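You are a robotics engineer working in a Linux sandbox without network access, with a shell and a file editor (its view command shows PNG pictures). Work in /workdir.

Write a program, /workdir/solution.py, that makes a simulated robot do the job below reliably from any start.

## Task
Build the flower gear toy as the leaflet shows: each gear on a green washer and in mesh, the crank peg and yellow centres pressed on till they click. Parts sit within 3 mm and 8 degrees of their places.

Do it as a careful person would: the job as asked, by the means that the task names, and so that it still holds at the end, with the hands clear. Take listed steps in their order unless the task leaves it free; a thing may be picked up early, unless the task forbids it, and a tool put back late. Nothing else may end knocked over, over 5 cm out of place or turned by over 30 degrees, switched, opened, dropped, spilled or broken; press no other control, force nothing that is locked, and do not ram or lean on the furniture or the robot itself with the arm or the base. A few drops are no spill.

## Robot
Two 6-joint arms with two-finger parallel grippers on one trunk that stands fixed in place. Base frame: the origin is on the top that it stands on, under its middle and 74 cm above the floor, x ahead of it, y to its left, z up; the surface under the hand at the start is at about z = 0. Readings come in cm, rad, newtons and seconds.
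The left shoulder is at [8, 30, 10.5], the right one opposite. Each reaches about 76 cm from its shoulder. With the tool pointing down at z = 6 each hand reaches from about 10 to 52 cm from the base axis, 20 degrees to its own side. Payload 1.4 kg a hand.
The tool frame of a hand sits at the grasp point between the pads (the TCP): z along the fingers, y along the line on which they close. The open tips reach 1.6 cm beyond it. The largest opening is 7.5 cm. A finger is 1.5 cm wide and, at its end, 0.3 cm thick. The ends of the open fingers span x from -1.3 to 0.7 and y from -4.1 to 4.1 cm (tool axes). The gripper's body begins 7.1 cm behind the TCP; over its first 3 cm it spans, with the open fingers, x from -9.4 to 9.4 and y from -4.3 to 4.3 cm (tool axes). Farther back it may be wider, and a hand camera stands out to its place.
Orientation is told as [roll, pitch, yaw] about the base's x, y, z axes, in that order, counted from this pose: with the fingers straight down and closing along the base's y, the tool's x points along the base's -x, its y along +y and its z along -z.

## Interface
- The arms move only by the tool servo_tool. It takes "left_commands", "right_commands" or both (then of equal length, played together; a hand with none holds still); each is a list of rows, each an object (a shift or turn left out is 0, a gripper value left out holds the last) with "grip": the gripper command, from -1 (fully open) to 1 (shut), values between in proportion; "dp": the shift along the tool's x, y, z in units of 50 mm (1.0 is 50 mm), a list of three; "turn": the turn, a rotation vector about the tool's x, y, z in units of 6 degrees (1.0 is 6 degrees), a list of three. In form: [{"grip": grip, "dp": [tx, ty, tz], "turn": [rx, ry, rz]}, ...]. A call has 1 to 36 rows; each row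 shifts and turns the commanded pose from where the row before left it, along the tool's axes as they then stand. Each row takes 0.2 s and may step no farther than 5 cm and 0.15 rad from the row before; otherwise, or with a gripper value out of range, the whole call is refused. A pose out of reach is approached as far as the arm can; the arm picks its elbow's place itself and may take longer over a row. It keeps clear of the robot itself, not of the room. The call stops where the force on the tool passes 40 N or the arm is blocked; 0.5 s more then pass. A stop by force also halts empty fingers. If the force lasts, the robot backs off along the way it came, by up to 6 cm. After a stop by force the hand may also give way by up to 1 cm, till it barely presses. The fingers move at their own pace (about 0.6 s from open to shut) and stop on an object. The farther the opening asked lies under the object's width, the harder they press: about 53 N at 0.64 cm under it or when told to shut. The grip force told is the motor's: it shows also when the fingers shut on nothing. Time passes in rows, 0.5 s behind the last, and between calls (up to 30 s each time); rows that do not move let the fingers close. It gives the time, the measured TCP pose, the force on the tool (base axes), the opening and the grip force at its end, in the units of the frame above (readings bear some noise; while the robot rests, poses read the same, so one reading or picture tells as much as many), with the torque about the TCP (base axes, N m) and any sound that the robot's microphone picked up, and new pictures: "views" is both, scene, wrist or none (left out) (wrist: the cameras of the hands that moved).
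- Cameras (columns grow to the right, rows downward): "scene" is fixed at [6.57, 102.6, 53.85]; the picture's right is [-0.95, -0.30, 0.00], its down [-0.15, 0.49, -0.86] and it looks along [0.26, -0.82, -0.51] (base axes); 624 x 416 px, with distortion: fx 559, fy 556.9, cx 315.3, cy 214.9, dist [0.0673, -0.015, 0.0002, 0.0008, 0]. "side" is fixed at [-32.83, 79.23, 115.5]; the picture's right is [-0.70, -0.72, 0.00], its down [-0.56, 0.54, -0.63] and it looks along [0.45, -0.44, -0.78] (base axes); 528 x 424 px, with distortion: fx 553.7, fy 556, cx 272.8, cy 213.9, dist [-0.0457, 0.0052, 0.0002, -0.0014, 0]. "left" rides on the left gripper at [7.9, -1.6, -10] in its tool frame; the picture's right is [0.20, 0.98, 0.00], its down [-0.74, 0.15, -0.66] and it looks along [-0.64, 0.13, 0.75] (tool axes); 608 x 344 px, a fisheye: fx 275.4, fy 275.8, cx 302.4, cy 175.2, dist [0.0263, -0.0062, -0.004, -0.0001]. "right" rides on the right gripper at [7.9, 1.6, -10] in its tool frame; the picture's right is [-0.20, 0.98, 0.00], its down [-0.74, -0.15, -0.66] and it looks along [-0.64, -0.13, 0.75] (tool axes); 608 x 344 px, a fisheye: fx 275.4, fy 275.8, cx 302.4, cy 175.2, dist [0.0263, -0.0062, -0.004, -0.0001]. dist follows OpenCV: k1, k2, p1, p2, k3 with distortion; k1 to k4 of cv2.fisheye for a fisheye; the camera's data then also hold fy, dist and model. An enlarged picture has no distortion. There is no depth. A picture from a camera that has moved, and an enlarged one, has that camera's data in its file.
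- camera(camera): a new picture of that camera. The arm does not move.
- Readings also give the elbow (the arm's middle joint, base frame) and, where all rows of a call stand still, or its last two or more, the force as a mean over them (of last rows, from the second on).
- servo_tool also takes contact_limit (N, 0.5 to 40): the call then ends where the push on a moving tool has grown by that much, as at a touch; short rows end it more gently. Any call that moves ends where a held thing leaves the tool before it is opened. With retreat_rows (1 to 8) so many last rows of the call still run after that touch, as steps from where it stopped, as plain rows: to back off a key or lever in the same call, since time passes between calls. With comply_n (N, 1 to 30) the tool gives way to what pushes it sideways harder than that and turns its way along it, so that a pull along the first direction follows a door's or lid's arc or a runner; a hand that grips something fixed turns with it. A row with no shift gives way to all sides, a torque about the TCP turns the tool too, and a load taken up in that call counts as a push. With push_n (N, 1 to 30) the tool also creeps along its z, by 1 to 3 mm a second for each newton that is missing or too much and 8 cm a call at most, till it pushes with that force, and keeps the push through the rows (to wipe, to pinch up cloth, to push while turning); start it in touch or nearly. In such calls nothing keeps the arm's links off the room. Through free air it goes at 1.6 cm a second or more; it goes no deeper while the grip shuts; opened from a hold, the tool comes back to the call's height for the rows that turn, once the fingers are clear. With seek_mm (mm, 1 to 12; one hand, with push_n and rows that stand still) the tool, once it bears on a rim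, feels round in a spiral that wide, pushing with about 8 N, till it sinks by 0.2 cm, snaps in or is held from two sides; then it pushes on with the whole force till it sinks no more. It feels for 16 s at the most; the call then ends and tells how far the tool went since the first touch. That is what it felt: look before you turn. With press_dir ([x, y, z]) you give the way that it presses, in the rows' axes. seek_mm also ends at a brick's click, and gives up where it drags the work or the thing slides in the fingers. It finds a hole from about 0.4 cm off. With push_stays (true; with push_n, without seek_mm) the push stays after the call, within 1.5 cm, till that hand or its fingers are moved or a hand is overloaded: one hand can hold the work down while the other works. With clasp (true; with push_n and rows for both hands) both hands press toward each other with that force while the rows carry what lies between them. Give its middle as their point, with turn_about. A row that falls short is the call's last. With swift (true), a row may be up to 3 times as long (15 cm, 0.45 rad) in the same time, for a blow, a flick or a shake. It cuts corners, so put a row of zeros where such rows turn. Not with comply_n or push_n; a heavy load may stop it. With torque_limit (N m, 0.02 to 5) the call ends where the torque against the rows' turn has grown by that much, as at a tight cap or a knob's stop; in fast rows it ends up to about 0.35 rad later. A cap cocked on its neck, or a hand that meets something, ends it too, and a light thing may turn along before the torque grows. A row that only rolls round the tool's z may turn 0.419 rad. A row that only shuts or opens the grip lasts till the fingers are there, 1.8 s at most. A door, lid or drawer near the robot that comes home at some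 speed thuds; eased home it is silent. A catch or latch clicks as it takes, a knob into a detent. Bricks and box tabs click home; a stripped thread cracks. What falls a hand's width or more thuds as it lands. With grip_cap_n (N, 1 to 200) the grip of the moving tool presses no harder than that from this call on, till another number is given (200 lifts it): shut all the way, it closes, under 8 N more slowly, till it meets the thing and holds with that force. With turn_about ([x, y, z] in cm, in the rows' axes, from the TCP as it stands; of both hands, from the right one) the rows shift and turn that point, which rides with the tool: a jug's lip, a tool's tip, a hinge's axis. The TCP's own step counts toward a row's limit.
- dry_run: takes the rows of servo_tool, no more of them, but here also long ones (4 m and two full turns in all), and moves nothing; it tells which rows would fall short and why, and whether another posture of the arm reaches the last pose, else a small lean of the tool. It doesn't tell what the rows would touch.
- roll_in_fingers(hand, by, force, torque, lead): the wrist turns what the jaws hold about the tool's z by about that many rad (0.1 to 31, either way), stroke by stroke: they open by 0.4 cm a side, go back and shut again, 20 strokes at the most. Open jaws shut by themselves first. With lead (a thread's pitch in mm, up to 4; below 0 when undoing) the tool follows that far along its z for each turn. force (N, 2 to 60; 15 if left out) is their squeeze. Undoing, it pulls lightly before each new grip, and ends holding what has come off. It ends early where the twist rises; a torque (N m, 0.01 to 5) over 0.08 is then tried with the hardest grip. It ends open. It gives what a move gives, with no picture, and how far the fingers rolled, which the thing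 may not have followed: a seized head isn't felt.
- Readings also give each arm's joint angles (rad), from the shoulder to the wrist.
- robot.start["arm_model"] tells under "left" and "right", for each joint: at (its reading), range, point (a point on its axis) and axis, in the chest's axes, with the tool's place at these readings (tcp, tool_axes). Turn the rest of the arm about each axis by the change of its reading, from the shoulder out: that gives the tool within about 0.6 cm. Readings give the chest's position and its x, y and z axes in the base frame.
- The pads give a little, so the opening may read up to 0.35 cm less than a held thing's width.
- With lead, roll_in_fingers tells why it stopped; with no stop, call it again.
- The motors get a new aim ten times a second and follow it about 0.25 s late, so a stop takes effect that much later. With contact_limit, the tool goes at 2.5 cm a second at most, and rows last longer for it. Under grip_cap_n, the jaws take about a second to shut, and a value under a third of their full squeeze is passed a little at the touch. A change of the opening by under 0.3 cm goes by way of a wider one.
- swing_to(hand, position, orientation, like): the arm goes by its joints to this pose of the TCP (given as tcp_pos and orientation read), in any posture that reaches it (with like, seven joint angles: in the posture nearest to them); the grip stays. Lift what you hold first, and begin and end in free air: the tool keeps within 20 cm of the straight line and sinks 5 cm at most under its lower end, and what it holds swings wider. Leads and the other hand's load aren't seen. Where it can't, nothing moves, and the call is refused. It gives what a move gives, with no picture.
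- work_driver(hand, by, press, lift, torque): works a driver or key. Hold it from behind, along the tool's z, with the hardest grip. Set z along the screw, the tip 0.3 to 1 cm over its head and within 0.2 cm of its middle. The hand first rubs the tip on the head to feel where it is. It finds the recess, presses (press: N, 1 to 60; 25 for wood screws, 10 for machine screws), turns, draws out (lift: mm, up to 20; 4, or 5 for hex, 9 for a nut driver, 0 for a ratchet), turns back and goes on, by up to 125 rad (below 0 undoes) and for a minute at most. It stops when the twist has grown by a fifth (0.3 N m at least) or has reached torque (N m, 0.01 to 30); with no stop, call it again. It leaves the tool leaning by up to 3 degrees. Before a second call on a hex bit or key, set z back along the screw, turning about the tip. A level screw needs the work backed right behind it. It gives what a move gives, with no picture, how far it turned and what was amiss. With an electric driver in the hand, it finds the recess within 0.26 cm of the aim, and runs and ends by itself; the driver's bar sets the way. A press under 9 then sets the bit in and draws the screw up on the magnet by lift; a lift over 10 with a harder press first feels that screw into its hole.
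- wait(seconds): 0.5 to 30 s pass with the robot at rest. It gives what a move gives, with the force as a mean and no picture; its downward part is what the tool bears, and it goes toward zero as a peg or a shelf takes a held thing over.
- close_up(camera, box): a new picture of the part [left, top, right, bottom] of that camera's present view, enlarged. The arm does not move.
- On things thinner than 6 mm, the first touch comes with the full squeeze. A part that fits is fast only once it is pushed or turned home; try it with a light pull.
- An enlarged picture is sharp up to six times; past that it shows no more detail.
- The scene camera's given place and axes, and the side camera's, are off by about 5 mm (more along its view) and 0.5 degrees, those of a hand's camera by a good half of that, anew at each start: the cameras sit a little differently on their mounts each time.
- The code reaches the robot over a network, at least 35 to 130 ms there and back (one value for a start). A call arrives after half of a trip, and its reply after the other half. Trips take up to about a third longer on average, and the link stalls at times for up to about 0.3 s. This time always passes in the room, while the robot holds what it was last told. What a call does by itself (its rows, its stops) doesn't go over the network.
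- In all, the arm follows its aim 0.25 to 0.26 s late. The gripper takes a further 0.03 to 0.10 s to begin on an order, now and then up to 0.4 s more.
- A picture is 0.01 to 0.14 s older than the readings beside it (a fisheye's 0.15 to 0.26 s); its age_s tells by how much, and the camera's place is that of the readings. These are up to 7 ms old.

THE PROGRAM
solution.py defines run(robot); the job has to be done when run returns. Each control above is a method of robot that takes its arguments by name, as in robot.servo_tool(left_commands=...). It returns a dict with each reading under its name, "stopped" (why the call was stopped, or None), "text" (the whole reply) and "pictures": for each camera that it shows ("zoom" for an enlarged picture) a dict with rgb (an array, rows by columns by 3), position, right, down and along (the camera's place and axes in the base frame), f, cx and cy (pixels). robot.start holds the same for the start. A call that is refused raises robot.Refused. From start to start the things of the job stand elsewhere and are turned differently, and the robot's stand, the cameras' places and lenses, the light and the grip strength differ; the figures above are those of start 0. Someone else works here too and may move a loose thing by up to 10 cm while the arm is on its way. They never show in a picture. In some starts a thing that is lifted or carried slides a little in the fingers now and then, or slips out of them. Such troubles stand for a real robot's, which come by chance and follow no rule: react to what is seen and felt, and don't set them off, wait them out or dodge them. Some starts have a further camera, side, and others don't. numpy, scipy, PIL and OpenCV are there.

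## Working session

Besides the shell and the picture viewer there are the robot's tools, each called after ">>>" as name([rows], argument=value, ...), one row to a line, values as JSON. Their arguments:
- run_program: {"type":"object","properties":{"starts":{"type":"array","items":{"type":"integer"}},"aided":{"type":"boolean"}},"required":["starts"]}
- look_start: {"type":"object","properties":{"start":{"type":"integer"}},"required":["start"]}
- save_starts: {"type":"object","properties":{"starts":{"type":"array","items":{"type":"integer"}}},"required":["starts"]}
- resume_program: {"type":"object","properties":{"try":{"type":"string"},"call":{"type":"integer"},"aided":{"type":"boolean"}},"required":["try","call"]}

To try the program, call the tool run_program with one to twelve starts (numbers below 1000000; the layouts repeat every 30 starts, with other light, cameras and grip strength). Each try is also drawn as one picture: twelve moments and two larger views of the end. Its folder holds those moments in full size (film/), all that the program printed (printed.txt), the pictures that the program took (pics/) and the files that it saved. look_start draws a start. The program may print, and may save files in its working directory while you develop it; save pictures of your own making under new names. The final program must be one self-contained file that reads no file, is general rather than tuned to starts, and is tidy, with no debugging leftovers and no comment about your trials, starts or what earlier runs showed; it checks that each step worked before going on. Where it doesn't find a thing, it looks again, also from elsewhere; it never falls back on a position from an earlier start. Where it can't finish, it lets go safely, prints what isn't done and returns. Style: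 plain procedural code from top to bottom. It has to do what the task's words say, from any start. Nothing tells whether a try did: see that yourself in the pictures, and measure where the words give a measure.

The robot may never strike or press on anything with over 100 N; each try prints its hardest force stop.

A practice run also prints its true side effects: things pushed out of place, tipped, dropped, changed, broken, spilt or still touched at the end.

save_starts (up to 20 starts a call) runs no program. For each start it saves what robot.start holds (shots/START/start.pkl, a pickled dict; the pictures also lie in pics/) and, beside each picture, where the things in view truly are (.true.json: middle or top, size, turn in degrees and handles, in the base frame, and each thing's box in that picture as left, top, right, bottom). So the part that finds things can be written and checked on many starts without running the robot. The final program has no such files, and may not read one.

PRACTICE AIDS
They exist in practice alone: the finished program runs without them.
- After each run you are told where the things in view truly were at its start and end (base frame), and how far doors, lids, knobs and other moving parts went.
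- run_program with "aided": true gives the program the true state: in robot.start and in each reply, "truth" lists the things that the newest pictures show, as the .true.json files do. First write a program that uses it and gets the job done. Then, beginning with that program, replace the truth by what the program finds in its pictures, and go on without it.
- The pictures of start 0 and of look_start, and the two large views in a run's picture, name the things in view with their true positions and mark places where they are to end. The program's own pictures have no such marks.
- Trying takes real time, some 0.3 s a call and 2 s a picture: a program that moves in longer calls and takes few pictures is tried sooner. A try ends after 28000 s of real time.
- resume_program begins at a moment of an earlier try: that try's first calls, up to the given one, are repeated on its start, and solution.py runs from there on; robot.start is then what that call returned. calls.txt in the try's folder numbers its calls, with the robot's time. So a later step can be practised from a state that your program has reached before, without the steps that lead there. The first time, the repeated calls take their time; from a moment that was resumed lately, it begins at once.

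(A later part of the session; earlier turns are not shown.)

```bash
cd /workdir; cat src/d_arm.py src/f_map.py
```

```text
# ---------------------------------------------------------------- the arms

def arm_of(start, hand, terms):
    """An arm's dimensions. In its plane a point is the complex number height + i * reach."""
    model = start['arm_model'][hand]
    sign = np.sign(model['axis'][0][2])

    def angles(reading):
        return (np.array(reading)[JOINTS] - [0, 0, 0, 0, np.pi / 2, 0]) * [sign, 1, 1, 1, -sign, -sign]

    arm = SimpleNamespace(name=hand, side=-sign, terms=terms, way=np.zeros(6), held=None, in_step=False,
                          parked=False, aimed=None, knows_tips=False, shades=[], refused=[])
    q = angles(model['at'])
    arm.low, arm.high = np.sort([angles(ends) for ends in np.array(model['range']).T], axis=0)
    points = np.array(model['point'])[JOINTS] + start['chest position']
    axes = FLIP[:3, :3] @ model['tool_axes']
    pivot = points[5] + axes[2] * ((points[4] - points[5]) @ axes[2])
    arm.base = np.r_[points[0, :2], 0]
    arm.tool = axes @ (np.array(model['tcp']) + start['chest position'] - pivot)
    chain = (np.vstack([points[1:4], pivot]) - arm.base) @ spin(2, q[0])
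    chain = chain[:, 2] + 1j * chain[:, 0]
    arm.links = np.r_[chain[0], np.diff(chain) * np.exp(-1j * np.cumsum(q[1:4]))]
    arm.q = arm.aim = backward(arm, read_pose(start, hand))
    arm.lag = np.array([-FRICTION_LAG, FRICTION_LAG])
    arm.mount = inverse(read_pose(start, hand)) @ camera_pose(start['pictures'][hand])
    return arm


def read_pose(reply, hand):
    return frame(Rotation.from_euler('xyz', reply[hand + '_orientation']).as_matrix(), reply[hand + '_tcp_pos'])


def skeleton(arm, q):
    """Shoulder, elbow, wrist and the hand's pivot."""
    pitch = np.concatenate([np.zeros_like(q[..., :1]), np.cumsum(q[..., 1:4], -1)], -1)
    chain = np.cumsum(arm.links * np.exp(1j * pitch), -1)
    return arm.base + np.stack([chain.imag * np.cos(q[..., :1]), chain.imag * np.sin(q[..., :1]), chain.real], -1)


def forward(arm, q):
    rotation = spin(2, q[..., 0]) @ spin(1, q[..., 1:4].sum(-1) - np.pi) @ spin(0, q[..., 4]) @ spin(2, q[..., 5])
    return frame(rotation, skeleton(arm, q)[..., 3, :] + rotation @ arm.tool)


def backward(arm, pose):
    """The joint angles for a hand pose; beyond the arm's reach the elbow is stretched."""
    pivot = pose[..., :3, 3] - pose[..., :3, :3] @ arm.tool - arm.base
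    heading = np.arctan2(pivot[..., 1], pivot[..., 0])
    local = spin(2, -heading) @ pose[..., :3, :3]
    pitch = np.arctan2(local[..., 0, 2], local[..., 2, 2]) + np.pi
    shoulder, upper, fore, last = arm.links
    span = pivot[..., 2] + 1j * np.hypot(pivot[..., 0], pivot[..., 1]) - shoulder - last * np.exp(1j * pitch)
    cosine = (np.abs(span) ** 2 - abs(upper) ** 2 - abs(fore) ** 2) / (2 * abs(upper) * abs(fore))
    elbow = np.arccos(np.clip(cosine, -1, 1)) + np.angle(upper / fore)
    lift = np.angle(span / (upper + fore * np.exp(1j * elbow)))
    return np.stack([heading, lift, elbow, pitch - lift - elbow, -np.arcsin(np.clip(local[..., 1, 2], -1, 1)),
                     np.arctan2(local[..., 1, 0], local[..., 1, 1])], -1)


def hand_at(point, yaw, lean):
    """The hand leaning towards its camera's side, the pads astride a point that is level with their lowest corner."""
    corner = TIP_CORNER[0] if lean >= 0 else 0.8
    ahead = frame(position=((corner - 0.15) * np.cos(lean) ** 3, 0, 0))
    return frame(spin(2, yaw), point) @ ahead @ frame(spin(1, -lean)) @ frame(position=(-corner, 0, -TIP_CORNER[2]))


def stance(arm, heading, reach, height, turn, lean):
    heading, turn = -arm.side * heading, -arm.side * turn
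    return hand_at(arm.base + [reach * np.cos(heading), reach * np.sin(heading), height], heading + turn, lean)


# ---------------------------------------------------------------- the estimator

def begin(robot):
    job = SimpleNamespace(robot=robot, state=np.zeros(87), part=np.eye(4), grip=np.eye(4), sounds=[], missed={})
    job.loose, job.built, job.failed = [], [], []
    job.leaflet, job.walls = None, np.full((len(MAP_Y), len(MAP_X)), 99.0)
    job.arms = [arm_of(robot.start, hand, slice(15 + 36 * i, 51 + 36 * i)) for i, hand in enumerate(HANDS)]
    job.shapes = {kind: shape_of(kind) for kind in ('board', *HEIGHT)}
    spread = np.r_[[0.025] * 3, [0.05] * 3, DRIFT_SIZE, [0.008] * 6, [0.002] * 6, [0.4] * 3, [0.006] * 3,
                   [2.0] * 3, [0.008] * 3]
    job.doubt = np.diag(np.r_[[1.0] * 15, spread, spread] ** 2)
    for arm in job.arms:
        terms, read = job.state[arm.terms], read_pose(robot.start, arm.name)
        terms[SAG], terms[STAND][4] = np.array([0, 3, 2, 12, -3, 0]) / 1000, -0.014
        terms[PLAY] = -PLAY_WIDTH * [1, 0.3, 0.3, 0.7, 0.7, 0.5]
        correct(job, lambda state: (pose_of(job, 'hand', arm, state) - read)[:3, 3], np.eye(3) * 0.3 ** 2)
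    take(job, robot.start)
    return job


def bend(arm, state, q, way):
    """How far the links stand from what the motors read: offsets, sag under weight and play."""
    terms = state[arm.terms]
    pitch = np.r_[0, np.cumsum(q[1:4])]
    reach = (arm.links * np.exp(1j * pitch)).imag
    lever = np.cumsum(reach[::-1])[::-1] - arm.tool[2] * np.sin(pitch[3])
    load = np.r_[0, lever[1:], -arm.tool[2] * np.sin(q[4]), 0] / 30
    return terms[OFFSET] + terms[DRIFT] + terms[SAG] * load + terms[PLAY] * way


def stand_of(arm, state):
    """How the whole arm stands off its nominal place."""
    stand = twist(state[arm.terms][STAND])
    stand[:3, 3] += arm.base - stand[:3, :3] @ arm.base
    return stand


def angles_for(job, arm, pose):
    """The true joint angles that bring the hand to a pose."""
    return backward(arm, inverse(stand_of(arm, job.state)) @ pose)


def true_angles(job, arm):
    return arm.q + bend(arm, job.state, arm.q, arm.way)


def pose_of(job, what, arm=None, state=None):
    """The estimated pose of the board, a part on the table or the board, or an arm's hand, eye or held part."""
    state = job.state if state is None else state
    if what == 'board':
        return flat(*state[BOARD][:2], 0, state[BOARD][2])
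    if what in ('loose', 'mounted'):
        return (np.eye(4) if what == 'loose' else pose_of(job, 'board', arm, state)) @ job.part @ twist(state[PART])
    hand = stand_of(arm, state) @ forward(arm, arm.q + bend(arm, state, arm.q, arm.way))
    if what == 'eye':
        return hand @ arm.mount @ twist(state[arm.terms][MOUNT])
    return hand @ job.grip @ twist(state[HELD]) if what == 'held' else hand


def seen(job, what, arm, state=None):
    """A pose in the frame of an arm's camera."""
    return inverse(pose_of(job, 'eye', arm, state)) @ pose_of(job, what, arm, state)


def forget(job, slot, value, spread):
    job.state[slot] = value
    job.doubt[slot, :] = job.doubt[:, slot] = 0
    job.doubt[slot, slot] = np.diag(np.square(spread))


def let_drift(job, arm, kept):
    """Keep only a share of what is known of the drift of an arm's joints."""
    drift = np.arange(len(job.state))[arm.terms][DRIFT]
    job.state[drift] *= kept
    job.doubt[drift, :] *= kept
    job.doubt[:, drift] *= kept
    job.doubt[drift, drift] += (1 - kept ** 2) * DRIFT_SIZE ** 2


def lose_trust(job, arm):
    """Allow for a larger drift of an arm's joints than was thought."""
    drift = np.arange(len(job.state))[arm.terms][DRIFT]
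    job.doubt[drift, drift] += (3 * DRIFT_SIZE) ** 2


def correct(job, misses, noise):
    """An iterated Kalman step that drives misses(state), whose covariance is noise, towards zero."""
    state = job.state
    for _ in range(3):
        value, jacobian = misses(state), slopes(misses, state)
        gain = job.doubt @ jacobian.T @ np.linalg.inv(jacobian @ job.doubt @ jacobian.T + noise)
        before, state = state, job.state - gain @ (value + jacobian @ (job.state - state))
        if np.abs(misses(state) - value - jacobian @ (state - before)).max() < 0.002:
            break
    keep = np.eye(len(state)) - gain @ jacobian
    job.state, job.doubt = state, keep @ job.doubt @ keep.T + gain @ noise @ gain.T


def expected(job, what, arm):
    """The pose in which a hand's camera should see a thing, and its covariance."""
    guess = seen(job, what, arm)
    jacobian = slopes(lambda state: untwist(inverse(guess) @ seen(job, what, arm, state)), job.state)
    return guess, jacobian @ job.doubt @ jacobian.T + np.eye(6) * 1e-8


def absorb(job, what, arm, guess, doubt, found, floor):
    """Take a fit that was made with (guess, doubt) as its prior into the state."""
    noise = np.linalg.inv(np.linalg.inv(found.doubt) - np.linalg.inv(doubt) + np.eye(6) * 1e-3)
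    beyond = noise @ np.linalg.solve(doubt, untwist(inverse(guess) @ found.pose))
    correct(job, lambda state: untwist(inverse(found.pose) @ seen(job, what, arm, state)) - beyond, noise + floor)


# ---------------------------------------------------------------- motion

def take(job, reply):
    """Take in a reply's readings."""
    job.reply = reply
    job.sounds += [sound for sound in ('pop', 'snap', 'click') if sound in str(reply.get('heard'))]
    for arm in job.arms:
        q = backward(arm, read_pose(reply, arm.name))
        change = q - arm.q
        arm.q, arm.way = q, np.clip(arm.way + change / PLAY_WIDTH, -1, 1)
        arm.opening = reply[arm.name + '_grip_width']
        if np.abs(change).max() > 1e-3:
            let_drift(job, arm, 0.9 * np.exp(-np.abs(change).max() / 0.3))
        if arm.name in reply.get('pictures', {}):
            arm.picture = balanced(reply['pictures'][arm.name])


def aim_for(job, arm, true, way):
    """The joint aim that brings the links to true angles when each joint arrives turning the given way."""
    reading = true - bend(arm, job.state, true - bend(arm, job.state, true, way), way)
    return reading + np.abs(way) * np.where(way > 0, arm.lag[1], arm.lag[0])


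def row_between(start, end):
    step = untwist(inverse(start @ FLIP) @ end @ FLIP)
    return {'dp': (step[:3] / 5).tolist(), 'turn': (np.degrees(step[3:]) / 6).tolist()}


def steer(job, arm, aims, pace=3.0, rest=0, opening=None, look=False, **options):
    """Go through joint aims, pace cm a row at most. Returns False if the move was stopped."""
    poses = [forward(arm, arm.aim)]
    for start, end in zip([arm.aim, *aims], aims):
        step = untwist(inverse(forward(arm, start)) @ forward(arm, end))
        count = int(np.ceil(max(np.linalg.norm(step[:3]) / pace, np.linalg.norm(step[3:]) / 0.125, 0.5)))
        while True:
            between = forward(arm, np.linspace(start, end, count + 1))
            steps = np.array([untwist(inverse(a) @ b) for a, b in zip(between, between[1:])]).reshape(-1, 2, 3)
            if (np.linalg.norm(steps, axis=2) < [4.9, 0.145]).all():
                break
            count += 1
        poses += list(between[1:])
    poses += poses[-1:] * (rest + 2 * look)
    rows = [row_between(a, b) for a, b in zip(poses, poses[1:])]
    if opening is not None:
        rows[0]['grip'] = float(np.clip(1 - 2 * opening / WIDEST, -1, 1))
    for first in range(0, len(rows), 36):
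        views = 'wrist' if look and first + 36 >= len(rows) else 'none'
        take(job, job.robot.servo_tool(**{arm.name + '_commands': rows[first:first + 36]}, views=views, **options))
        trace('call', job, arm, aims[-1] if aims else arm.aim)
        if job.reply['stopped']:
            arm.aim, arm.in_step = arm.q, False
            return False
    arm.aim = aims[-1] if aims else arm.aim
    return True


def follow(job, arm, path, **options):
    """Go through true joint angles."""
    ways = np.clip(np.diff([true_angles(job, arm), *path], axis=0) / 0.004, -1, 1)
    if not steer(job, arm, [aim_for(job, arm, true, way) for true, way in zip(path, ways)], **options):
        return False
    arm.way = np.where(np.abs(ways[-1]) == 1, ways[-1], arm.way)
    return True


def line(job, arm, pose):
    """True joint angles along the straight line from the hand to a pose."""
    hand = pose_of(job, 'hand', arm)
    step = untwist(inverse(hand) @ pose)
    count = 1 + int(np.linalg.norm(step[:3]) / 1.5 + np.linalg.norm(step[3:]) / 0.12)
    return [angles_for(job, arm, hand @ twist(step * (k + 1) / count)) for k in range(count)]


def sinking(arm, pose):
    """The way each joint turns as the hand sinks to a pose."""
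    return np.where(backward(arm, pose) - backward(arm, lifted(pose, 1)) < -1e-3, -1, 1)


def settle(job, arm, pose, **options):
    """Come down to a pose so that every joint arrives from a known side, and learn how far each one lags."""
    way = sinking(arm, pose)
    before = aim_for(job, arm, angles_for(job, arm, lifted(pose, 0.3)) - way * 0.006, -way)
    aim = aim_for(job, arm, angles_for(job, arm, pose), way)
    if not steer(job, arm, [before, before, (before + 2 * aim) / 3, aim], **{'rest': 1, **options}):
        return False
    arm.way, sides = way.astype(float), ((way + 1) // 2, range(6))
    if np.abs(aim - arm.q - arm.lag[sides]).max() < 0.014:
        arm.lag[sides] += 0.25 * (aim - arm.q - arm.lag[sides])
    return True


def sink(job, arm, pose, pace=0.4, **options):
    """Go on straight down from a pose that the hand has settled at."""
    aim = aim_for(job, arm, angles_for(job, arm, pose), sinking(arm, pose))
    return steer(job, arm, [aim], pace=pace, rest=2, **options)


def rise(job, arm, height, **options):
    """Go straight up, as far as that is within reach."""
    path = [q for q in line(job, arm, lifted(pose_of(job, 'hand', arm), height)) if within_reach(job, arm, q, 0.04)]
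    return follow(job, arm, path or [true_angles(job, arm)], pace=1.0, **options)


def within_reach(job, arm, q, margin=0.07):
    reading = q - job.state[arm.terms][OFFSET]
    return (np.minimum(reading - arm.low, arm.high - reading).min(-1) > margin) & (reading[..., 2] > 0.35)


def get_in_step(job, arm):
    """Set the commanded pose anew, since rows only add to it. The hand has to be in free air."""
    pose = forward(arm, arm.aim)
    with suppress(job.robot.Refused):
        take(job, job.robot.swing_to(hand=arm.name, position=pose[:3, 3].tolist(),
                                     orientation=Rotation.from_matrix(pose[:3, :3]).as_euler('xyz').tolist()))
        arm.in_step = True


def close_up(job, arm, point, half, scale=28):
    """An enlarged picture round a point in the camera's frame, half cm to each side, with scale pixels to the cm."""
    height, width = arm.picture['rgb'].shape[:2]
    size = int(np.clip(half * arm.picture['f'] / np.linalg.norm(point), 52, height // 2))
    x, y = np.clip(pixels(arm.picture, point), size, [width - size, height - size]).astype(int).tolist()
    zoom = job.robot.close_up(camera=arm.name, box=[x - size, y - size, x + size, y + size])['pictures']['zoom']
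    k = min(scale * np.linalg.norm(point) / zoom['f'], 1)
    rgb = cv2.resize(zoom['rgb'].astype(np.float32), None, fx=k, fy=k, interpolation=cv2.INTER_AREA)
    return balanced({'rgb': rgb, 'f': zoom['f'] * k, 'cx': (zoom['cx'] + 0.5) * k - 0.5,
                     'cy': (zoom['cy'] + 0.5) * k - 0.5}, arm.picture['gain'])


# ---------------------------------------------------------------- what stands on the table

def from_board(job, points):
    """How far points are from the board's slab."""
    local = moved(inverse(pose_of(job, 'board')), points)
    beside = np.linalg.norm(np.maximum(np.abs(local[..., :2]) - BOARD_HALF, 0), axis=-1)
    return np.maximum(beside, local[..., 2] - BOARD_TOP)


def from_leaflet(job, points):
    if job.leaflet is None:
        return np.full(points.shape[:-1], 99.0)
    (half, height, lean), (x, y, z) = LEAFLET, np.moveaxis(moved(inverse(job.leaflet), points), -1, 0)
    return np.max([z * np.sin(lean) - x * np.cos(lean), np.abs(y) - half, z - height], axis=0)


def from_rod(start, end, points):
    along = end - start
    share = np.clip(((points - start) * along).sum(-1) / (along ** 2).sum(-1), 0, 1)
    return np.linalg.norm(points - start - share[..., None] * along, axis=-1)


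def from_posts(posts, points):
    """How far points are from upright cylinders, given as rows of x, y, radius and height."""
    x, y, radius, height = np.reshape(posts, (-1, 4)).T
    beside = np.hypot(points[..., :1] - x, points[..., 1:2] - y) - radius
    return np.maximum(beside, points[..., 2:] - height).min(-1, initial=99)


def posts_of(kind, pose):
    x, y, z = pose[:3, 3]
    if kind in GEARS:
        return [(x, y, RADIUS[kind], z + DISC), (x, y, 1.0, z + HEIGHT[kind])]
    return [(x, y, RADIUS[kind], z + HEIGHT[kind])]


def board_posts(job, skip=None):
    """The axles and the parts that have been put on, save for those that stand at skip."""
    board = pose_of(job, 'board')
    posts = [(*moved(board, [x, y, 0])[:2], 0.4, AXLE_TOP) for x, y in AXLES]
    posts += [post for part in job.built for post in posts_of(part.kind, board @ part.pose)]
    return [post for post in posts if skip is None or apart(post, skip) > 0.5]


def loose_posts(job, skip=None):
    return [post for part in job.loose for post in posts_of(part.kind, part.pose)
            if skip is None or apart(post, skip) > 0.5]


def map_table(job, views):
    """Mark where bare wood shows, and find the leaflet as a long white edge that rises from it."""
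    cells = grid(MAP_X, MAP_Y, 0)
    wood, white = np.zeros((2, *cells.shape[:2]))
    for view in views:
        eye = pose_of(job, 'eye', view)
        hsv = sampled(view.picture, moved(inverse(eye), cells))
        free = from_board(job, cells + (eye[:3, 3] - cells) * BOARD_TOP / eye[2, 3]) > 1
        weight = free * (from_board(job, cells) > 1) / np.linalg.norm(cells - eye[:3, 3], axis=-1) ** 2
        wood += weight * looks('wood', hsv)
        white += weight * looks('white', hsv)
    job.wood = wood > white / 2
    evidence = np.where(job.wood, -1, white > 0)
    around, best = grid(*[np.arange(-54, 55) * 0.5] * 2, 0), 0.25
    for yaw in np.radians(np.arange(-90, 91, 2)):
        behind, along, _ = np.moveaxis(np.abs(around @ spin(2, yaw) - [2, 0, 0]) - [2, LEAFLET[0], 0], -1, 0)
        front = (around @ spin(2, yaw))[..., 0] < 0
        template = 1.0 * (behind < 0) * np.where(along < 0, 1, -4.0 * (along < 5)) - front * (behind < 4) * (along < 5)
        score, shift = best_match([evidence], [template])
        if score > best:
            best, job.leaflet = score, flat(*cells[len(MAP_Y) // 2, len(MAP_X) // 2, :2] + shift * 0.5, 0, yaw)
    trace('leaflet', best, job.leaflet[:2, 3], np.degrees(yaw_of(job.leaflet)))
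    walls = cv2.morphologyEx(((evidence > 0) & (from_leaflet(job, cells) > 5)).astype(np.uint8), cv2.MORPH_OPEN,
                             np.ones((17, 17)))
    job.walls = cv2.distanceTransform(1 - walls, cv2.DIST_L2, 3) * 0.5
    job.evidence = evidence


def on_map(layer, points):
    rows = np.clip(np.searchsorted(MAP_Y, points[..., 1]), 0, len(MAP_Y) - 1)
    return layer[rows, np.clip(np.searchsorted(MAP_X, points[..., 0]), 0, len(MAP_X) - 1)]


def turns_of(kind):
    return np.arange(8) * np.pi / 4 / FOLDS[kind] if FOLDS[kind] else [0]


def scan(job, view):
    """Bring the list of loose parts up to date with a picture."""
    eye = pose_of(job, 'eye', view)
    cell, steps = 0.15, np.arange(-42, 42, 0.15)
    cells = grid(steps + eye[0, 3], steps + eye[1, 3], 0.6)
    hsv = sampled(view.picture, moved(inverse(eye), cells))
    bare = looks('wood', hsv)
    for part in job.loose:
        near = np.linalg.norm(cells[..., :2] - part.pose[:2, 3], axis=-1) < RADIUS[part.kind] / 2 + 0.05 * part.range
        if near.any() and bare[near].mean() > 0.97:
            miss(job, part)
    for kind in HEIGHT:
        mask = cv2.morphologyEx(looks(kind, hsv).astype(np.uint8), cv2.MORPH_OPEN, np.ones((3, 3)))
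        _, _, boxes, middles = cv2.connectedComponentsWithStats(mask)
        for box, middle in zip(boxes[1:], middles[1:]):
            spot = cells[0, 0] + [*middle * cell, 0]
            ray = np.linspace(spot, eye[:3, 3], 80)
            hidden = min(from_board(job, ray).min(), from_leaflet(job, ray).min() + 0.5,
                         from_posts(board_posts(job), ray).min()) < 0.1
            if hidden or apart(spot, job.state[BOARD]) > 62 or not 1 < box[4] * cell ** 2 / RADIUS[kind] ** 2 < 7 * max(1, HEIGHT[kind] / RADIUS[kind]):
                continue
            pose, score = locate(view.picture, job.shapes[kind], inverse(eye) @ flat(*spot[:2]), 3, turns_of(kind), 0.09)
            trace('blob', kind, spot[:2], round(score, 2), round(np.linalg.norm(pose[:3, 3])))
            if score > 0.5:
                note(job, SimpleNamespace(kind=kind, pose=eye @ pose, range=np.linalg.norm(pose[:3, 3]) / score ** 2,
                                          picture=view.picture))


def strike(job, part):
    job.loose = [other for other in job.loose if other is not part]


def miss(job, part):
    """Strike a part that is not where it was; a search for its kind will begin there."""
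    job.missed[part.kind] = part.pose[:3, 3] * [1, 1, 0]
    strike(job, part)


def note(job, part):
    """Enter a sighting in the list of loose parts, unless that part has been seen much better."""
    gaps = [apart(known.pose[:2, 3], part.pose[:2, 3]) - max(1 + 0.03 * (known.range + part.range), 1.5 * RADIUS[part.kind])
            if known.kind == part.kind and known.picture is not part.picture else 99 for known in job.loose]
    if min(gaps, default=99) > 0:
        job.loose.append(part)
    elif part.range < max(1.2 * job.loose[np.argmin(gaps)].range, 40):
        vars(job.loose[np.argmin(gaps)]).update(vars(part))
```

```bash
cd /workdir; cat src/g_plan.py tmp/dbg.py tmp/ed.py; cat tmp/sum.sh
```

```text
# ---------------------------------------------------------------- planning

def hand_balls(arm, opening):
    """Balls (x, y, z, radius) in the hand's frame that stand for its fingers, body and camera."""
    balls = [(4.4, 0, 14, 2.9), (4.4, 0, 19, 2.9), (*arm.mount[:3, 3] + [0, 0, 1], 2.2)]
    balls += [(x, y, z, 0.5) for x in (-0.2, 4.4, 8.9) for y in (-3.8, 0, 3.8) for z in (5.5, 10.5)]
    for z, radius in zip(np.linspace(-1.6, 4.5, 8), np.linspace(0.15, 0.75, 8)):
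        back = np.interp(z, *FINGER_BACK)
        balls += [(x, side * (opening / 2 + radius), z + radius, radius) for side in (1, -1)
                  for x in np.linspace(TIP_CORNER[0] + radius, back - radius, 3 + int(back / 2))]
    return np.array(balls)


def placed(arm, q, balls):
    """The middles and radii of the hand's balls and of the wrist's motor, for rows of joint angles."""
    poses = forward(arm, q)
    motor = skeleton(arm, q)[:, 3] + spin(2, q[:, 0]) @ spin(1, q[:, 1:4].sum(1) - np.pi) @ [7, 0, 1]
    points = balls[:, :3] @ poses[:, :3, :3].transpose(0, 2, 1) + poses[:, None, :3, 3]
    return np.hstack([points, motor[:, None]]), np.r_[balls[:, 3], 3.5]


def room(job, arm, q, balls, posts):
    """The hand's clearance from what stands on the table."""
    points, radii = placed(arm, q, balls)
    points = moved(stand_of(arm, job.state), points)
    return (np.min([from_board(job, points), from_posts(posts, points), from_leaflet(job, points) - 1,
                    on_map(job.walls, points) - 2], axis=0) - radii).min(1)


def elbow_room(job, arm, q, balls):
    """The rough clearance of the hand from its own arm, and of hand and forearm from the rest of the robot."""
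    reading = q - job.state[arm.terms][OFFSET]
    (points, radii), joints = placed(arm, reading, balls), skeleton(arm, reading)[:, :, None]
    own = np.minimum(from_rod(arm.base, joints[:, 0], points) - 5.5, from_rod(joints[:, 0], joints[:, 1], points) - 3.7)
    own = (own - radii).min(1)
    points = np.hstack([points, *np.linspace(joints[:, 1], joints[:, 2], 5), joints[:, 3]])
    other = other_arm(job, arm)
    rest = stance(other, *PARKED)
    chain = [other.base, *skeleton(other, backward(other, rest)), rest[:3, 3]]
    rods = [*MAST, *zip(chain, chain[1:], (6.5, 5.5, 6, 6, 10))]
    rods += [(each.base + [0, -8, 3], each.base + [0, 8, 3], 4.5) for each in job.arms]
    rest = np.min([from_rod(np.array(a), np.array(b), points) - radius for a, b, radius in rods], axis=0)
    return np.minimum(own, (rest - np.r_[radii, [4.5] * 6]).min(1))


def other_arm(job, arm):
    return job.arms[arm.name == HANDS[0]]


def handiest(job, point):
    return min(job.arms, key=lambda arm: abs(apart(point, arm.base) - 28))


def strain(job, arm, poses, balls, posts):
    """The cost of hand poses: infinite out of reach or in collision, and rising as room runs short."""
    q = angles_for(job, arm, poses)
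    cost, reached = np.full(len(q), np.inf), within_reach(job, arm, q)
    if reached.any():
        things, robot = room(job, arm, q[reached], balls, posts), elbow_room(job, arm, q[reached], balls)
        tight = 3 * np.maximum(1 - things, 0) ** 2 + 0.4 * np.maximum(2 - robot, 0) ** 2
        cost[reached] = np.where((things > 0.08) & (robot > -2), tight, np.inf)
    for refused in arm.refused:
        cost += 4 * (np.abs(q - refused).max(1) < 0.14)
    return cost


def heading_of(arm, point):
    return np.arctan2(point[1] - arm.base[1], point[0] - arm.base[0])


def best_yaw(job, arm, kind, point, lean, rise, yaws=None):
    """The cheapest hand yaw, and its cost, for holding a part at a point and some way above it."""
    heading = heading_of(arm, point)
    yaws = heading + np.radians(np.arange(-110, 111, 10)) if yaws is None else np.array(yaws)
    posts = board_posts(job, point) + loose_posts(job, point)
    poses = hand_at(np.add(point, [0, 0, GRIP_LEVEL[kind]]), yaws, lean)
    cost = 0.3 * wrapped(yaws - heading) ** 2
    for height, opening in ((0, WIDTH[kind]), (0, OPENING[kind]), (rise, OPENING[kind])):
        cost += strain(job, arm, lifted(poses, height + 0.4 * (point[2] > 0)), hand_balls(arm, opening), posts) / 2
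    return cost.min(), yaws[cost.argmin()]


def grip_yaws(part):
    """The hand yaws at which the pads meet a washer's petal squarely, or pass the red gear's stud."""
    if part.kind == WASHER:
        return yaw_of(part.pose) + np.pi / 2 + np.arange(10) * np.pi / 5
    if getattr(part, 'stud_seen', None) is part.picture:
        return yaw_of(part.pose) + np.radians([0, -8, 8, 150, 165, 180, 195, 210])
    return None


def free_spots(job, kind):
    """Points of bare table with room for a part and the fingers, those handiest for both arms first."""
    spots = grid(np.arange(0, 55, 3.0), np.arange(-45, 46, 3.0), 0).reshape(-1, 3)
    spare = np.min([from_board(job, spots), from_posts(loose_posts(job), spots), from_leaflet(job, spots) - 5], axis=0)
    bare = on_map(job.wood, spots[:, None] + ring(RADIUS[kind] + 1, RADIUS[kind] + 1, 0, count=12)).all(1)
    reaches = np.array([np.linalg.norm(spots - arm.base, axis=1) for arm in job.arms])
    cost = reaches.max(0) + 2 * np.maximum(28 - reaches.min(0), 0) + 2 * np.maximum(25 - spots[:, 0], 0) - 2 * np.minimum(spare, 7)
    order = np.argsort(cost)
    return spots[order][(bare & (spare > RADIUS[kind] + 2.2))[order]]


def plan_for(job, part, place):
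    """The cheapest way to bring a part to its place: straight there, or to a spot from where that is possible."""
    kind, ways = part.kind, [(arm, lean) for arm in job.arms for lean in LEANS]
    lift, target = HEIGHT[kind] - GRIP_LEVEL[kind] + 1.4, seat_of(job, place)[:3, 3]
    picks = [best_yaw(job, arm, kind, part.pose[:3, 3], lean, lift, grip_yaws(part)) for arm, lean in ways]
    pick = np.array([cost + 2 * abs(lean) + 0.4 * (part.picture is not arm.picture)
                     for (cost, _), (arm, lean) in zip(picks, ways)])
    finish = np.array([best_yaw(job, arm, kind, target, lean, AXLE_TOP + 1 - target[2])[0] + 12 * lean ** 2
                       if -0.3 < lean < 0.4 else np.inf for arm, lean in ways])
    costs, spot = pick + finish, None
    for candidate in free_spots(job, kind)[:24] if costs.min() > finish.min() + pick.min() + 2 else []:
        there = np.array([best_yaw(job, arm, kind, candidate, lean, lift)[0] for arm, lean in ways])
        relayed = pick + there + (there + finish).min() + 2
        if relayed.min() < costs.min() and apart(candidate, part.pose[:2, 3]) > 4:
            costs, spot = relayed, candidate
    best = costs.argmin()
    if costs[best] == np.inf:
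        arm = handiest(job, part.pose[:3, 3])
        return SimpleNamespace(cost=np.inf, arm=arm, lean=0.2, yaw=heading_of(arm, part.pose[:3, 3]), spot=None)
    return SimpleNamespace(cost=costs[best], arm=ways[best][0], lean=ways[best][1], yaw=picks[best][1], spot=spot)


def seat_of(job, place):
    return pose_of(job, 'board') @ place.pose


def grip_of(job):
    return job.grip @ twist(job.state[HELD])


def travel_height(job):
    return max(post[3] for post in board_posts(job)) + 1.5


def balls_with_load(job, arm):
    balls = hand_balls(arm, max(arm.opening, 2))
    if arm.held is None:
        return balls
    rim = np.vstack([ring(r, r, 0.3, count=12) for r in np.arange(RADIUS[arm.held] - 0.3, 0, -1.2)])
    return np.vstack([balls, np.c_[moved(grip_of(job), rim), np.full(len(rim), 0.3)]])


def raised(job, arm, q, balls, posts, height, farthest):
    """Joint angles like q with the hand brought up to a height, drawn in or leaning back where it has to."""
    pose = stand_of(arm, job.state) @ forward(arm, q)
    tips = moved(pose, TIP_MIDDLE)
    outward = flat(*tips, heading_of(arm, tips))
    reach = apart(tips, arm.base)
    pulls, leans = (part.ravel() for part in np.meshgrid([0, 2, 5, 9, 14, -3, -7, -12], [0, 0.15, 0.3, 0.5]))
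    shifts = np.outer(pulls + max(reach - farthest, 0), [-1, 0, 0])
    poses = outward @ frame(spin(1, -leans), shifts) @ inverse(outward) @ pose
    lowest = (poses[:, 2, :3] @ balls[:, :3].T - balls[:, 3]).min(1) + poses[:, 2, 3]
    poses[:, 2, 3] += np.maximum(height - lowest, 0)
    cost = strain(job, arm, poses, balls, posts) + np.abs(pulls) / 8 + 2 * leans
    return angles_for(job, arm, poses[cost.argmin()])


def allowed(job, arm, path, last):
    """Whether the robot would follow true joint angles to the last without falling short."""
    samples = [*path[::len(path) // 24 + 1][1:], path[-1], last]
    poses = forward(arm, np.array([arm.aim, *(aim_for(job, arm, true, np.zeros(6)) for true in samples)]))
    rows = [row_between(a, b) for a, b in zip(poses, poses[1:])]
    with suppress(job.robot.Refused):
        text = job.robot.dry_run(**{arm.name + '_commands': rows})['text']
        trace('dry run', text)
        return text.startswith('every row is in reach')
    return False


def routes(job, arm, start, goal):
    """Ways between joint angles that keep clear of things, first those that also keep well clear of the robot."""
    balls, posts, tight = balls_with_load(job, arm), board_posts(job) + loose_posts(job), []
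    direct = np.linalg.norm((forward(arm, goal) - forward(arm, start))[:3, 3]) < 12
    for above, farthest in [(None, 99)] * int(direct) + [(0, 99), (2.5, 99), (0, 40), (2.5, 30), (2.5, 22), (7, 22), (7, 16)]:
        route = [start, goal]
        if above is not None:
            route[1:1] = [raised(job, arm, q, balls, posts, travel_height(job) + above, farthest) for q in route]
        path = np.vstack([np.linspace(a, b, 2 + int(np.abs(b - a).max() / 0.03)) for a, b in zip(route, route[1:])])
        things, robot = room(job, arm, path, balls, posts), elbow_room(job, arm, path, balls)
        corners = [b for a, b in zip(route, route[1:]) if np.abs(b - a).max() > 0.005 or b is goal]
        if things.min() > min(things[0], things[-1], 1.1) - 0.15:
            trace('route', above, farthest, things[[0, -1]], round(things.min(), 2), robot[[0, -1]], round(robot.min(), 2))
            if robot.min() > min(robot[0], robot[-1], 2.3) - 0.3:
                yield corners, path
            elif robot.min() > min(robot[0], robot[-1], 0.5) - 0.8:
                tight.append((robot.min(), corners, path))
    yield from (way[1:] for way in sorted(tight, key=lambda way: -way[0]))


def go(job, arm, pose, onward=None, **options):
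    """Travel to a pose by a clear route, if the onward pose can be reached from there."""
    if not arm.in_step:
        get_in_step(job, arm)
    goal = angles_for(job, arm, pose)
    last = goal if onward is None else angles_for(job, arm, onward)
    for corners, path in routes(job, arm, true_angles(job, arm), goal):
        if allowed(job, arm, path, last):
            if follow(job, arm, corners, **{'rest': 1, **options}) and np.abs(arm.aim - arm.q).max() < 0.045:
                return True
            arm.aim, arm.in_step = arm.q, False
            break
    trace('! go failed', arm.name, pose[:3, 3])
    if arm.held is None or holding(arm):
        arm.refused.append(last)
    return False


def holding(arm):
    return arm.held is not None and abs(arm.opening - WIDTH[arm.held] + 0.15) < 0.45


def look_at(job, arm, point, yaw, lean, opening):
    """Look at a point from back along the hand's axis, as near to a given yaw and lean as there is room for."""
    choices = [(turn, tilt, back) for turn in (0, -0.3, 0.3, -0.7, 0.7, -1.2, 1.2, -2, 2)
               for tilt in (lean, 0, 0.2, 0.4, 0.6, 0.8) for back in (0, 3, 8, 16)]
    poses = np.array([hand_at(point, yaw + turn, tilt) @ flat(0, 0, (travel_height(job) - point[2]) / np.cos(tilt) + back)
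                      for turn, tilt, back in choices])
    wish = np.abs(np.subtract(choices, [0, lean, 0])) @ [1, 2, 0.2]
    for _ in range(3):
        cost = wish + strain(job, arm, poses, hand_balls(arm, opening), board_posts(job) + loose_posts(job))
        if cost.min() < np.inf and go(job, arm, poses[cost.argmin()], opening=opening, look=True):
            return True
    return False




import pickle, os, traceback
np.set_printoptions(precision=2, suppress=True, linewidth=200)
TRACE = []
def slim(p): return {k: np.clip(v + 0.5 * (v.dtype != np.uint8), 0, 255).astype(np.uint8) if k == 'rgb' else v for k, v in p.items() if k != 'image'}
def truth(job, name, p):
    T = [t for t in job.reply.get('truth', []) if name in t['name']]
    return min(T, key=lambda t: apart(t['centre'], p)) if T else None
NAME = {WASHER: 'washer', CENTRE: 'centre', PEG: 'peg', **dict.fromkeys(GEARS, 'petal gear')}
def trace(tag, *a):
    n = len(TRACE)
    if tag == 'call':
        job, arm, aim = a; r = job.reply; h = arm.name
        print('      . %.0fs c%d %s lag %s w %.2f F %s' % (r['time_s'], CALLS[0], h[0], ((aim - arm.q) * 1e3).round().astype(int), arm.opening, np.round(r.get(h + '_mean force', r[h + '_wrist_force']), 0)), r['stopped'] or '', {k: v for k, v in r.items() if not k.startswith(('left', 'right', 'chest', 'stops so')) and k not in ('truth', 'pictures', 'text', 'time_s', 'stopped')} or '')
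        if r['stopped']: print('!! stopped', r['time_s'], 'c%d' % CALLS[0], r['stopped'][:110], arm.held)
        if r['time_s'] > CALLS[1] + 330 or r['time_s'] > 1400: raise SystemError('time')
    elif tag == 'sight':
        kind, picture, found, guess = a
        d = untwist(inverse(guess) @ found.pose)
        print('  #%d sight %s len %.1f share %.2f noise %.2f d' % (n, kind, found.length, found.share, getattr(found, 'noise', 0)), d[:3] * 10, np.degrees(d[3:]))
        TRACE.append((tag, kind, slim(picture), found.pose, guess, found.length, found.share))
    elif tag == 'tips':
        picture, spots, miss, chi = a
        print('  #%d tips' % n, miss, 'chi %.1f' % chi)
        TRACE.append((tag, slim(picture), spots, miss))
    elif tag == 'held':
        job, arm = a; G = hand_at([0, 0, GRIP_LEVEL[arm.held]], 0, arm.lean) @ grip_of(job)
        print('   held', arm.held, G[:3, 3], np.degrees([np.arcsin(-G[1, 2]), np.arcsin(G[0, 2]), yaw_of(G)]))
    elif tag == 'stud':
        job, world, scores, picture, pose = a; t = truth(job, 'petal gear', world[:2, 3])
        print('  #%d stud' % n, (scores / np.median(scores)), 'yaw - true', t and round(np.degrees(wrapped(yaw_of(world) - np.radians(t['yaw'])))))
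        TRACE.append(('sight', 'red', slim(picture), pose, pose, scores, 'stud'))
    elif tag == 'placed':
        CALLS[1] = a[0].reply['time_s']
        job, place, height = a; t = truth(job, NAME[place.kind], seat_of(job, place)[:2, 3])
        print('== placed', place.kind, '%.0fs' % job.reply['time_s'], height if height is None else round(height, 2), 'turn', round(np.degrees(wrapped(yaw_of(place.pose) - place.turn)), 1), 'true', t and (t['centre'], t['tilt'], t['yaw']))
    elif tag == 'blob': pass
    elif tag == 'dry run':
        if not a[0].startswith('every'): print('   dry run', a[0][:170])
    elif tag[0] == '!': print(tag, *a)
    else: print('  ', tag, *a)
CALLS = [0, 0]
class Counted:
    def __init__(self, robot): self.robot = robot; self.start = robot.start; self.Refused = robot.Refused
    def __getattr__(self, name):
        def call(**k):
            CALLS[0] += 1
            return getattr(self.robot, name)(**k)
        return call
_log = open('log.txt', 'w')
_print = print
def print(*a):
    _print(*a, file=_log, flush=True)
    if str(a[0]).startswith(('Not done', 'Done', '!!')): _print(*a)
_run = run
def run(robot):
    try: _run(Counted(robot))
    except SystemError: print('!! cut off')
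    except Exception: print('!!', traceback.format_exc()[-700:])
    finally: pickle.dump(TRACE, open('trace.pkl', 'wb'))
import re
def sub(f,a,b,n=1):
    p='/workdir/src/'+f if '/' not in f else f
    s=open(p).read();assert s.count(a)>=1,(f,a);open(p,'w').write(s.replace(a,b) if n==0 else s.replace(a,b,n))
def fn(f,name,new):
    p='/workdir/src/'+f;s=open(p).read()
    m=re.search(r'^def %s\(.*?(?=^\S|\Z)'%name,s,re.S|re.M);assert m,(f,name)
    open(p,'w').write(s[:m.start()]+(new.strip('\n')+'\n\n\n' if new.strip() else '')+s[m.end():])
#!/bin/bash
for f in /workdir/runs/$1_*/log.txt; do echo "$(basename $(dirname $f)) $(for t in 'go failed' 'pick failed' '!! lost' '!! stopped' 'leant' 'search ' 'wiggled' 'dry run' ' plan ' 'sunk' 'astride' 'press '; do echo -n "$t:$(grep -c -- "$t" $f) "; done) $(grep -h '^Done\|^Not done\|cut off' $f)"; done
```

```bash
cd /workdir; grep -l "lost" runs/*/log.txt; grep -h "!! lost" runs/*/log.txt | head -20; tmp/sum.sh 026; tmp/sum.sh 025; grep -n -B12 -A32 "wiggled 0.08" runs/026_start44/log.txt | cut -c1-170 | head -90
```

```text
026_start19 go failed:1 pick failed:0 !! lost:0 !! stopped:0 leant:0 search :0 wiggled:1 dry run:7  plan :33 sunk:19 astride:20 press :2  Done
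026_start38 go failed:0 pick failed:0 !! lost:0 !! stopped:0 leant:0 search :0 wiggled:2 dry run:0  plan :34 sunk:19 astride:17 press :1  Done
026_start40 go failed:0 pick failed:0 !! lost:0 !! stopped:0 leant:0 search :0 wiggled:1 dry run:0  plan :37 sunk:16 astride:20 press :2  Done
026_start42 go failed:0 pick failed:0 !! lost:0 !! stopped:0 leant:0 search :0 wiggled:2 dry run:0  plan :32 sunk:20 astride:19 press :3  Done
026_start43 go failed:0 pick failed:0 !! lost:0 !! stopped:0 leant:0 search :0 wiggled:1 dry run:0  plan :32 sunk:19 astride:17 press :1  Done
026_start44 go failed:0 pick failed:1 !! lost:0 !! stopped:0 leant:0 search :0 wiggled:5 dry run:0  plan :36 sunk:21 astride:27 press :2  Done
026_start45 go failed:0 pick failed:0 !! lost:0 !! stopped:0 leant:0 search :0 wiggled:1 dry run:0  plan :35 sunk:18 astride:16 press :2  Done
026_start46 go failed:0 pick failed:0 !! lost:0 !! stopped:0 leant:0 search :0 wiggled:1 dry run:0  plan :36 sunk:18 astride:17 press :1  Done
025_start17 go failed:3 pick failed:0 !! lost:0 !! stopped:0 leant:0 search :5 wiggled:0 dry run:13  plan :36 sunk:16 astride:19 press :1  Done
025_start19 go failed:60 pick failed:0 !! lost:0 !! stopped:2 leant:3 search :0 wiggled:2 dry run:198  plan :52 sunk:25 astride:31 press :1  Done
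025_start36 go failed:0 pick failed:0 !! lost:0 !! stopped:0 leant:0 search :0 wiggled:0 dry run:0  plan :37 sunk:21 astride:17 press :8  Done
025_start38 go failed:2 pick failed:5 !! lost:0 !! stopped:0 leant:0 search :0 wiggled:1 dry run:0  plan :46 sunk:12 astride:22 press :1  !! cut off
025_start4 go failed:2 pick failed:1 !! lost:0 !! stopped:0 leant:0 search :0 wiggled:0 dry run:6  plan :37 sunk:21 astride:18 press :1  Done
025_start40 go failed:16 pick failed:0 !! lost:0 !! stopped:0 leant:0 search :7 wiggled:2 dry run:78  plan :51 sunk:18 astride:22 press :2  Done
025_start41 go failed:0 pick failed:0 !! lost:0 !! stopped:0 leant:0 search :0 wiggled:9 dry run:0  plan :32 sunk:22 astride:17 press :1  Done
025_start7 go failed:3 pick failed:0 !! lost:0 !! stopped:0 leant:0 search :3 wiggled:1 dry run:12  plan :34 sunk:17 astride:17 press :1  Done
343-   aligned [ 0.14 -0.04 -0.04]
344-      . 318s c169 r lag [ 4 16 -8  3  6  4] w 1.87 F [-2. -1. -1.]  
345-   aligned [-0.19  0.04 -0.18]
346-      . 320s c170 r lag [ 6 19 -4 -5 10  6] w 1.87 F [-1. -1. -0.]  
347-   aligned [-0.06 -0.13  0.05]
348-      . 321s c171 r lag [ 3 23 -9  2  4  5] w 1.87 F [ 0. -0.  1.]  
349-   aligned [-0.03  0.21  0.04]
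350-      . 323s c172 r lag [  3  24  11 -20   4   2] w 1.87 F [1. 0. 6.]  
351-   sunk [-0.01  0.2   1.98] pin 2.54
352-      . 325s c173 r lag [  3  28  27 -41   4   1] w 1.87 F [ 2.  1. 10.]  
353-   down 0.8840263060804205 [-0.    0.19  1.97]
354-      . 331s c174 r lag [  6  12 -16   6  -4   9] w 1.87 F [-2. -0. -1.]  
355:   wiggled 0.08 [-0.07 -0.03  1.11]
356-      . 333s c175 r lag [  7  16  11 -22   1   1] w 1.87 F [2. 0. 6.]  
357-   down -0.35 [0.01 0.1  0.  ]
358-      . 334s c176 r lag [ 6 18 -3 -3  5  5] w 1.87 F [-1. -1.  3.]  
359-      . 335s c177 r lag [ 3 17 -1 -7 -4  5] w 2.98 F [-0. -0.  3.]  
360-      . 338s c178 r lag [  0  -5 -23  16  -2  -3] w 2.98 F [-1. -0. -2.]  
361-   board 0.69 0.69 [0. 0. 0.]
362-  #49 sight board len 95.1 share 0.82 noise 0.20 d [ 0.27 -0.6   0.2 ] [-0.07 -0.01  0.13]
363-   located purple mounted 0.72 [-0.    0.06  0.  ]
364-  #50 sight purple len 13.2 share 0.39 noise 0.52 d [-0.09  0.66 -0.9 ] [ 0.07  0.4  -0.87]
365-   mounted purple [-0.02  0.04 -0.04] [ 0.05  0.3  -0.88]
366-== placed purple 338s -0.04 turn -0.9 true ([30.5, -14.6, 4.2], 0, -170.0)
367-   phases pink [0.]
368-   plan pink [24.47 19.39] left 0.8 lean 0 yaw 0 None
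369-   route 0 99 [ 1.58 10.81] 1.58 [9.81 6.05] 6.05
370-      . 342s c181 r lag [ 6 -1  7  8 -3 -4] w 2.98 F [ 0. -0.  2.]  
371-   route 0 99 [12.03  5.4 ] 5.4 [6.11 6.05] 6.05
372-      . 345s c183 l lag [-5  6 -4  1  0  2] w 2.97 F [ 1. -0.  1.]  
373-   board 0.61 0.6 [ 0.25 -0.    0.  ]
374-  #51 sight board len 89.3 share 0.77 noise 0.20 d [ 1.66 -0.55  0.63] [ 0.1  -0.08 -0.19]
375-   plan pink [24.39 19.44] left 0.4 lean 0 yaw 0 None
376-   route None 99 [5.43 1.  ] 1.0 [5.96 4.35] 4.35
377-      . 348s c185 l lag [-3 10  6 -3 -1  4] w 2.97 F [1. 0. 1.]  
378-   located pink loose 0.72 [ 0.06 -0.12  0.06]
379-  #52 sight pink len 20.4 share 0.72 noise 0.33 d [ 0.21 -1.11 -1.04] [0.39 0.57 1.48]
380-      . 350s c186 l lag [ 8  9  3 -6  8  7] w 2.97 F [-0. -1.  1.]  
381-      . 352s c187 l lag [  8  18  23 -36   8   0] w 2.97 F [ 0. -1.  8.]  
382-   touch 0.13 0.5 0.06
383-   astride [ 0.   -0.08  0.12]
384-      . 354s c188 l lag [  8  20  22 -35   3   1] w 1.96 F [ 0. -1.  8.]  
385-      . 356s c189 l lag [  4 -16 -12  14   0  -3] w 1.90 F [ 0. -0. -2.]  
386-   located pink held 0.61 [0.06 0.   0.  ]
387-  #53 sight pink len 14.2 share 0.52 noise 0.35 d [ 0.07  0.35 -0.92] [ 0.06  0.41 -0.01]
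--
532-   aligned [-0.1   0.08 -0.35]
533-      . 464s c257 l lag [  5 -13  -3  -2   7   4] w 1.92 F [ 1. -2.  1.]  
534-   aligned [ 0.07  0.01 -0.06]
535-      . 466s c258 l lag [  7 -13  -4   1   5   5] w 1.92 F [-0. -0. -1.]  
536-   aligned [ 0.03 -0.06 -0.06]
537-      . 468s c259 l lag [  8 -17  -1  -1   4   4] w 1.91 F [ 2. -2.  1.]  
538-   aligned [-0.01 -0.06 -0.14]
539-      . 470s c260 l lag [ 8 -3  1 -6  3  3] w 1.91 F [ 2. -4.  2.]  
540-   sunk [-0.   -0.02  2.03] pin 2.54
541-      . 471s c261 l lag [  7   0  15 -20   3   3] w 1.91 F [ 2. -3.  5.]  
542-   down 0.9308961998759497 [ 0.01 -0.04  2.01]
543-      . 479s c262 l lag [ 4 -2  0 -8  6  4] w 1.91 F [ 1. -1.  2.]  
544:   wiggled 0.08 [-0.09 -0.09  2.01]
545-      . 480s c263 l lag [  5   3  10 -16   8   3] w 1.91 F [ 2. -4.  4.]  
546-   down 0.9120692928352869 [ 0.04 -0.03  2.01]
547-      . 488s c264 l lag [ -1  -4   6 -12  14   8] w 1.91 F [ 1.  0. -0.]  
548-   wiggled 0.14 [-0.09 -0.12  2.06]
549-      . 490s c265 l lag [  4  -4  21 -25  11   2] w 1.91 F [ 2. -3.  5.]  
550-   down 0.9552143686242505 [ 0.02 -0.03  2.02]
551-      . 497s c266 l lag [ -9  -8  10 -18  47 104] w 1.91 F [ 2. -3.  3.]  
552-      . 498s c267 l lag [-5  1 -4 -3 12  5] w 1.91 F [ 3. -3.  3.]  
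553-   wiggled 0.22 [ 0.09 -0.    2.07]
554-      . 500s c268 l lag [  2  -1  14 -19  14   3] w 1.91 F [ 1. -3.  5.]  
555-   down 0.9653585663009889 [0.13 0.03 2.01]
556-      . 508s c269 l lag [-18 -14  20 -38 111 285] w 1.91 F [-2.  3. -0.]  
557-      . 510s c270 l lag [ -6  -6   8 -14  15   8] w 1.91 F [0. 2. 2.]  
558-   wiggled 0.3 [ 0.07 -0.01  2.  ]
559-      . 512s c271 l lag [  0   4   9 -15  17   5] w 1.91 F [ 1. -2.  4.]  
560-   down 0.901125112431894 [0.13 0.02 2.01]
561-      . 512s c272 l lag [ -1   3 -11  11   4   2] w 1.91 F [-2.  2. -2.]  
562-      . 514s c273 l lag [  4 -13  -3  -2  10   6] w 1.91 F [-0.  0. -1.]  
563-   board 0.26 0.26 [0. 0. 0.]
564-  #74 sight board len 46.8 share 0.39 noise 0.20 d [0.04 0.11 0.01] [ 0.03 -0.03 -0.02]
565-   located orange held 0.6 [0. 0. 0.]
566-  #75 sight orange len 12.0 share 0.55 noise 0.29 d [ 0.24 -0.67 -0.68] [ 0.29  0.14 -1.01]
567-   held orange [-0.31  0.02 -0.04] [ 0.03  0.66 75.14]
568-   over True [ 0.02  0.08 -0.02]
569-      . 517s c275 l lag [  3 -19   6  -5  11   7] w 1.91 F [ 4. -5.  2.]  
570-   aligned [ 0.11 -0.04 -0.02]
571-      . 518s c276 l lag [  4 -21  -4   0  11   8] w 1.91 F [ 1. -2. -0.]  
572-   aligned [-0.07  0.08 -0.34]
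573-      . 520s c277 l lag [  4 -25   5  -5  11   5] w 1.91 F [-2.  2. -2.]  
574-   aligned [ 0.   -0.05 -0.22]
575-      . 522s c278 l lag [  3 -20  -1  -5   7   2] w 1.91 F [ 2. -3. -0.]  
```

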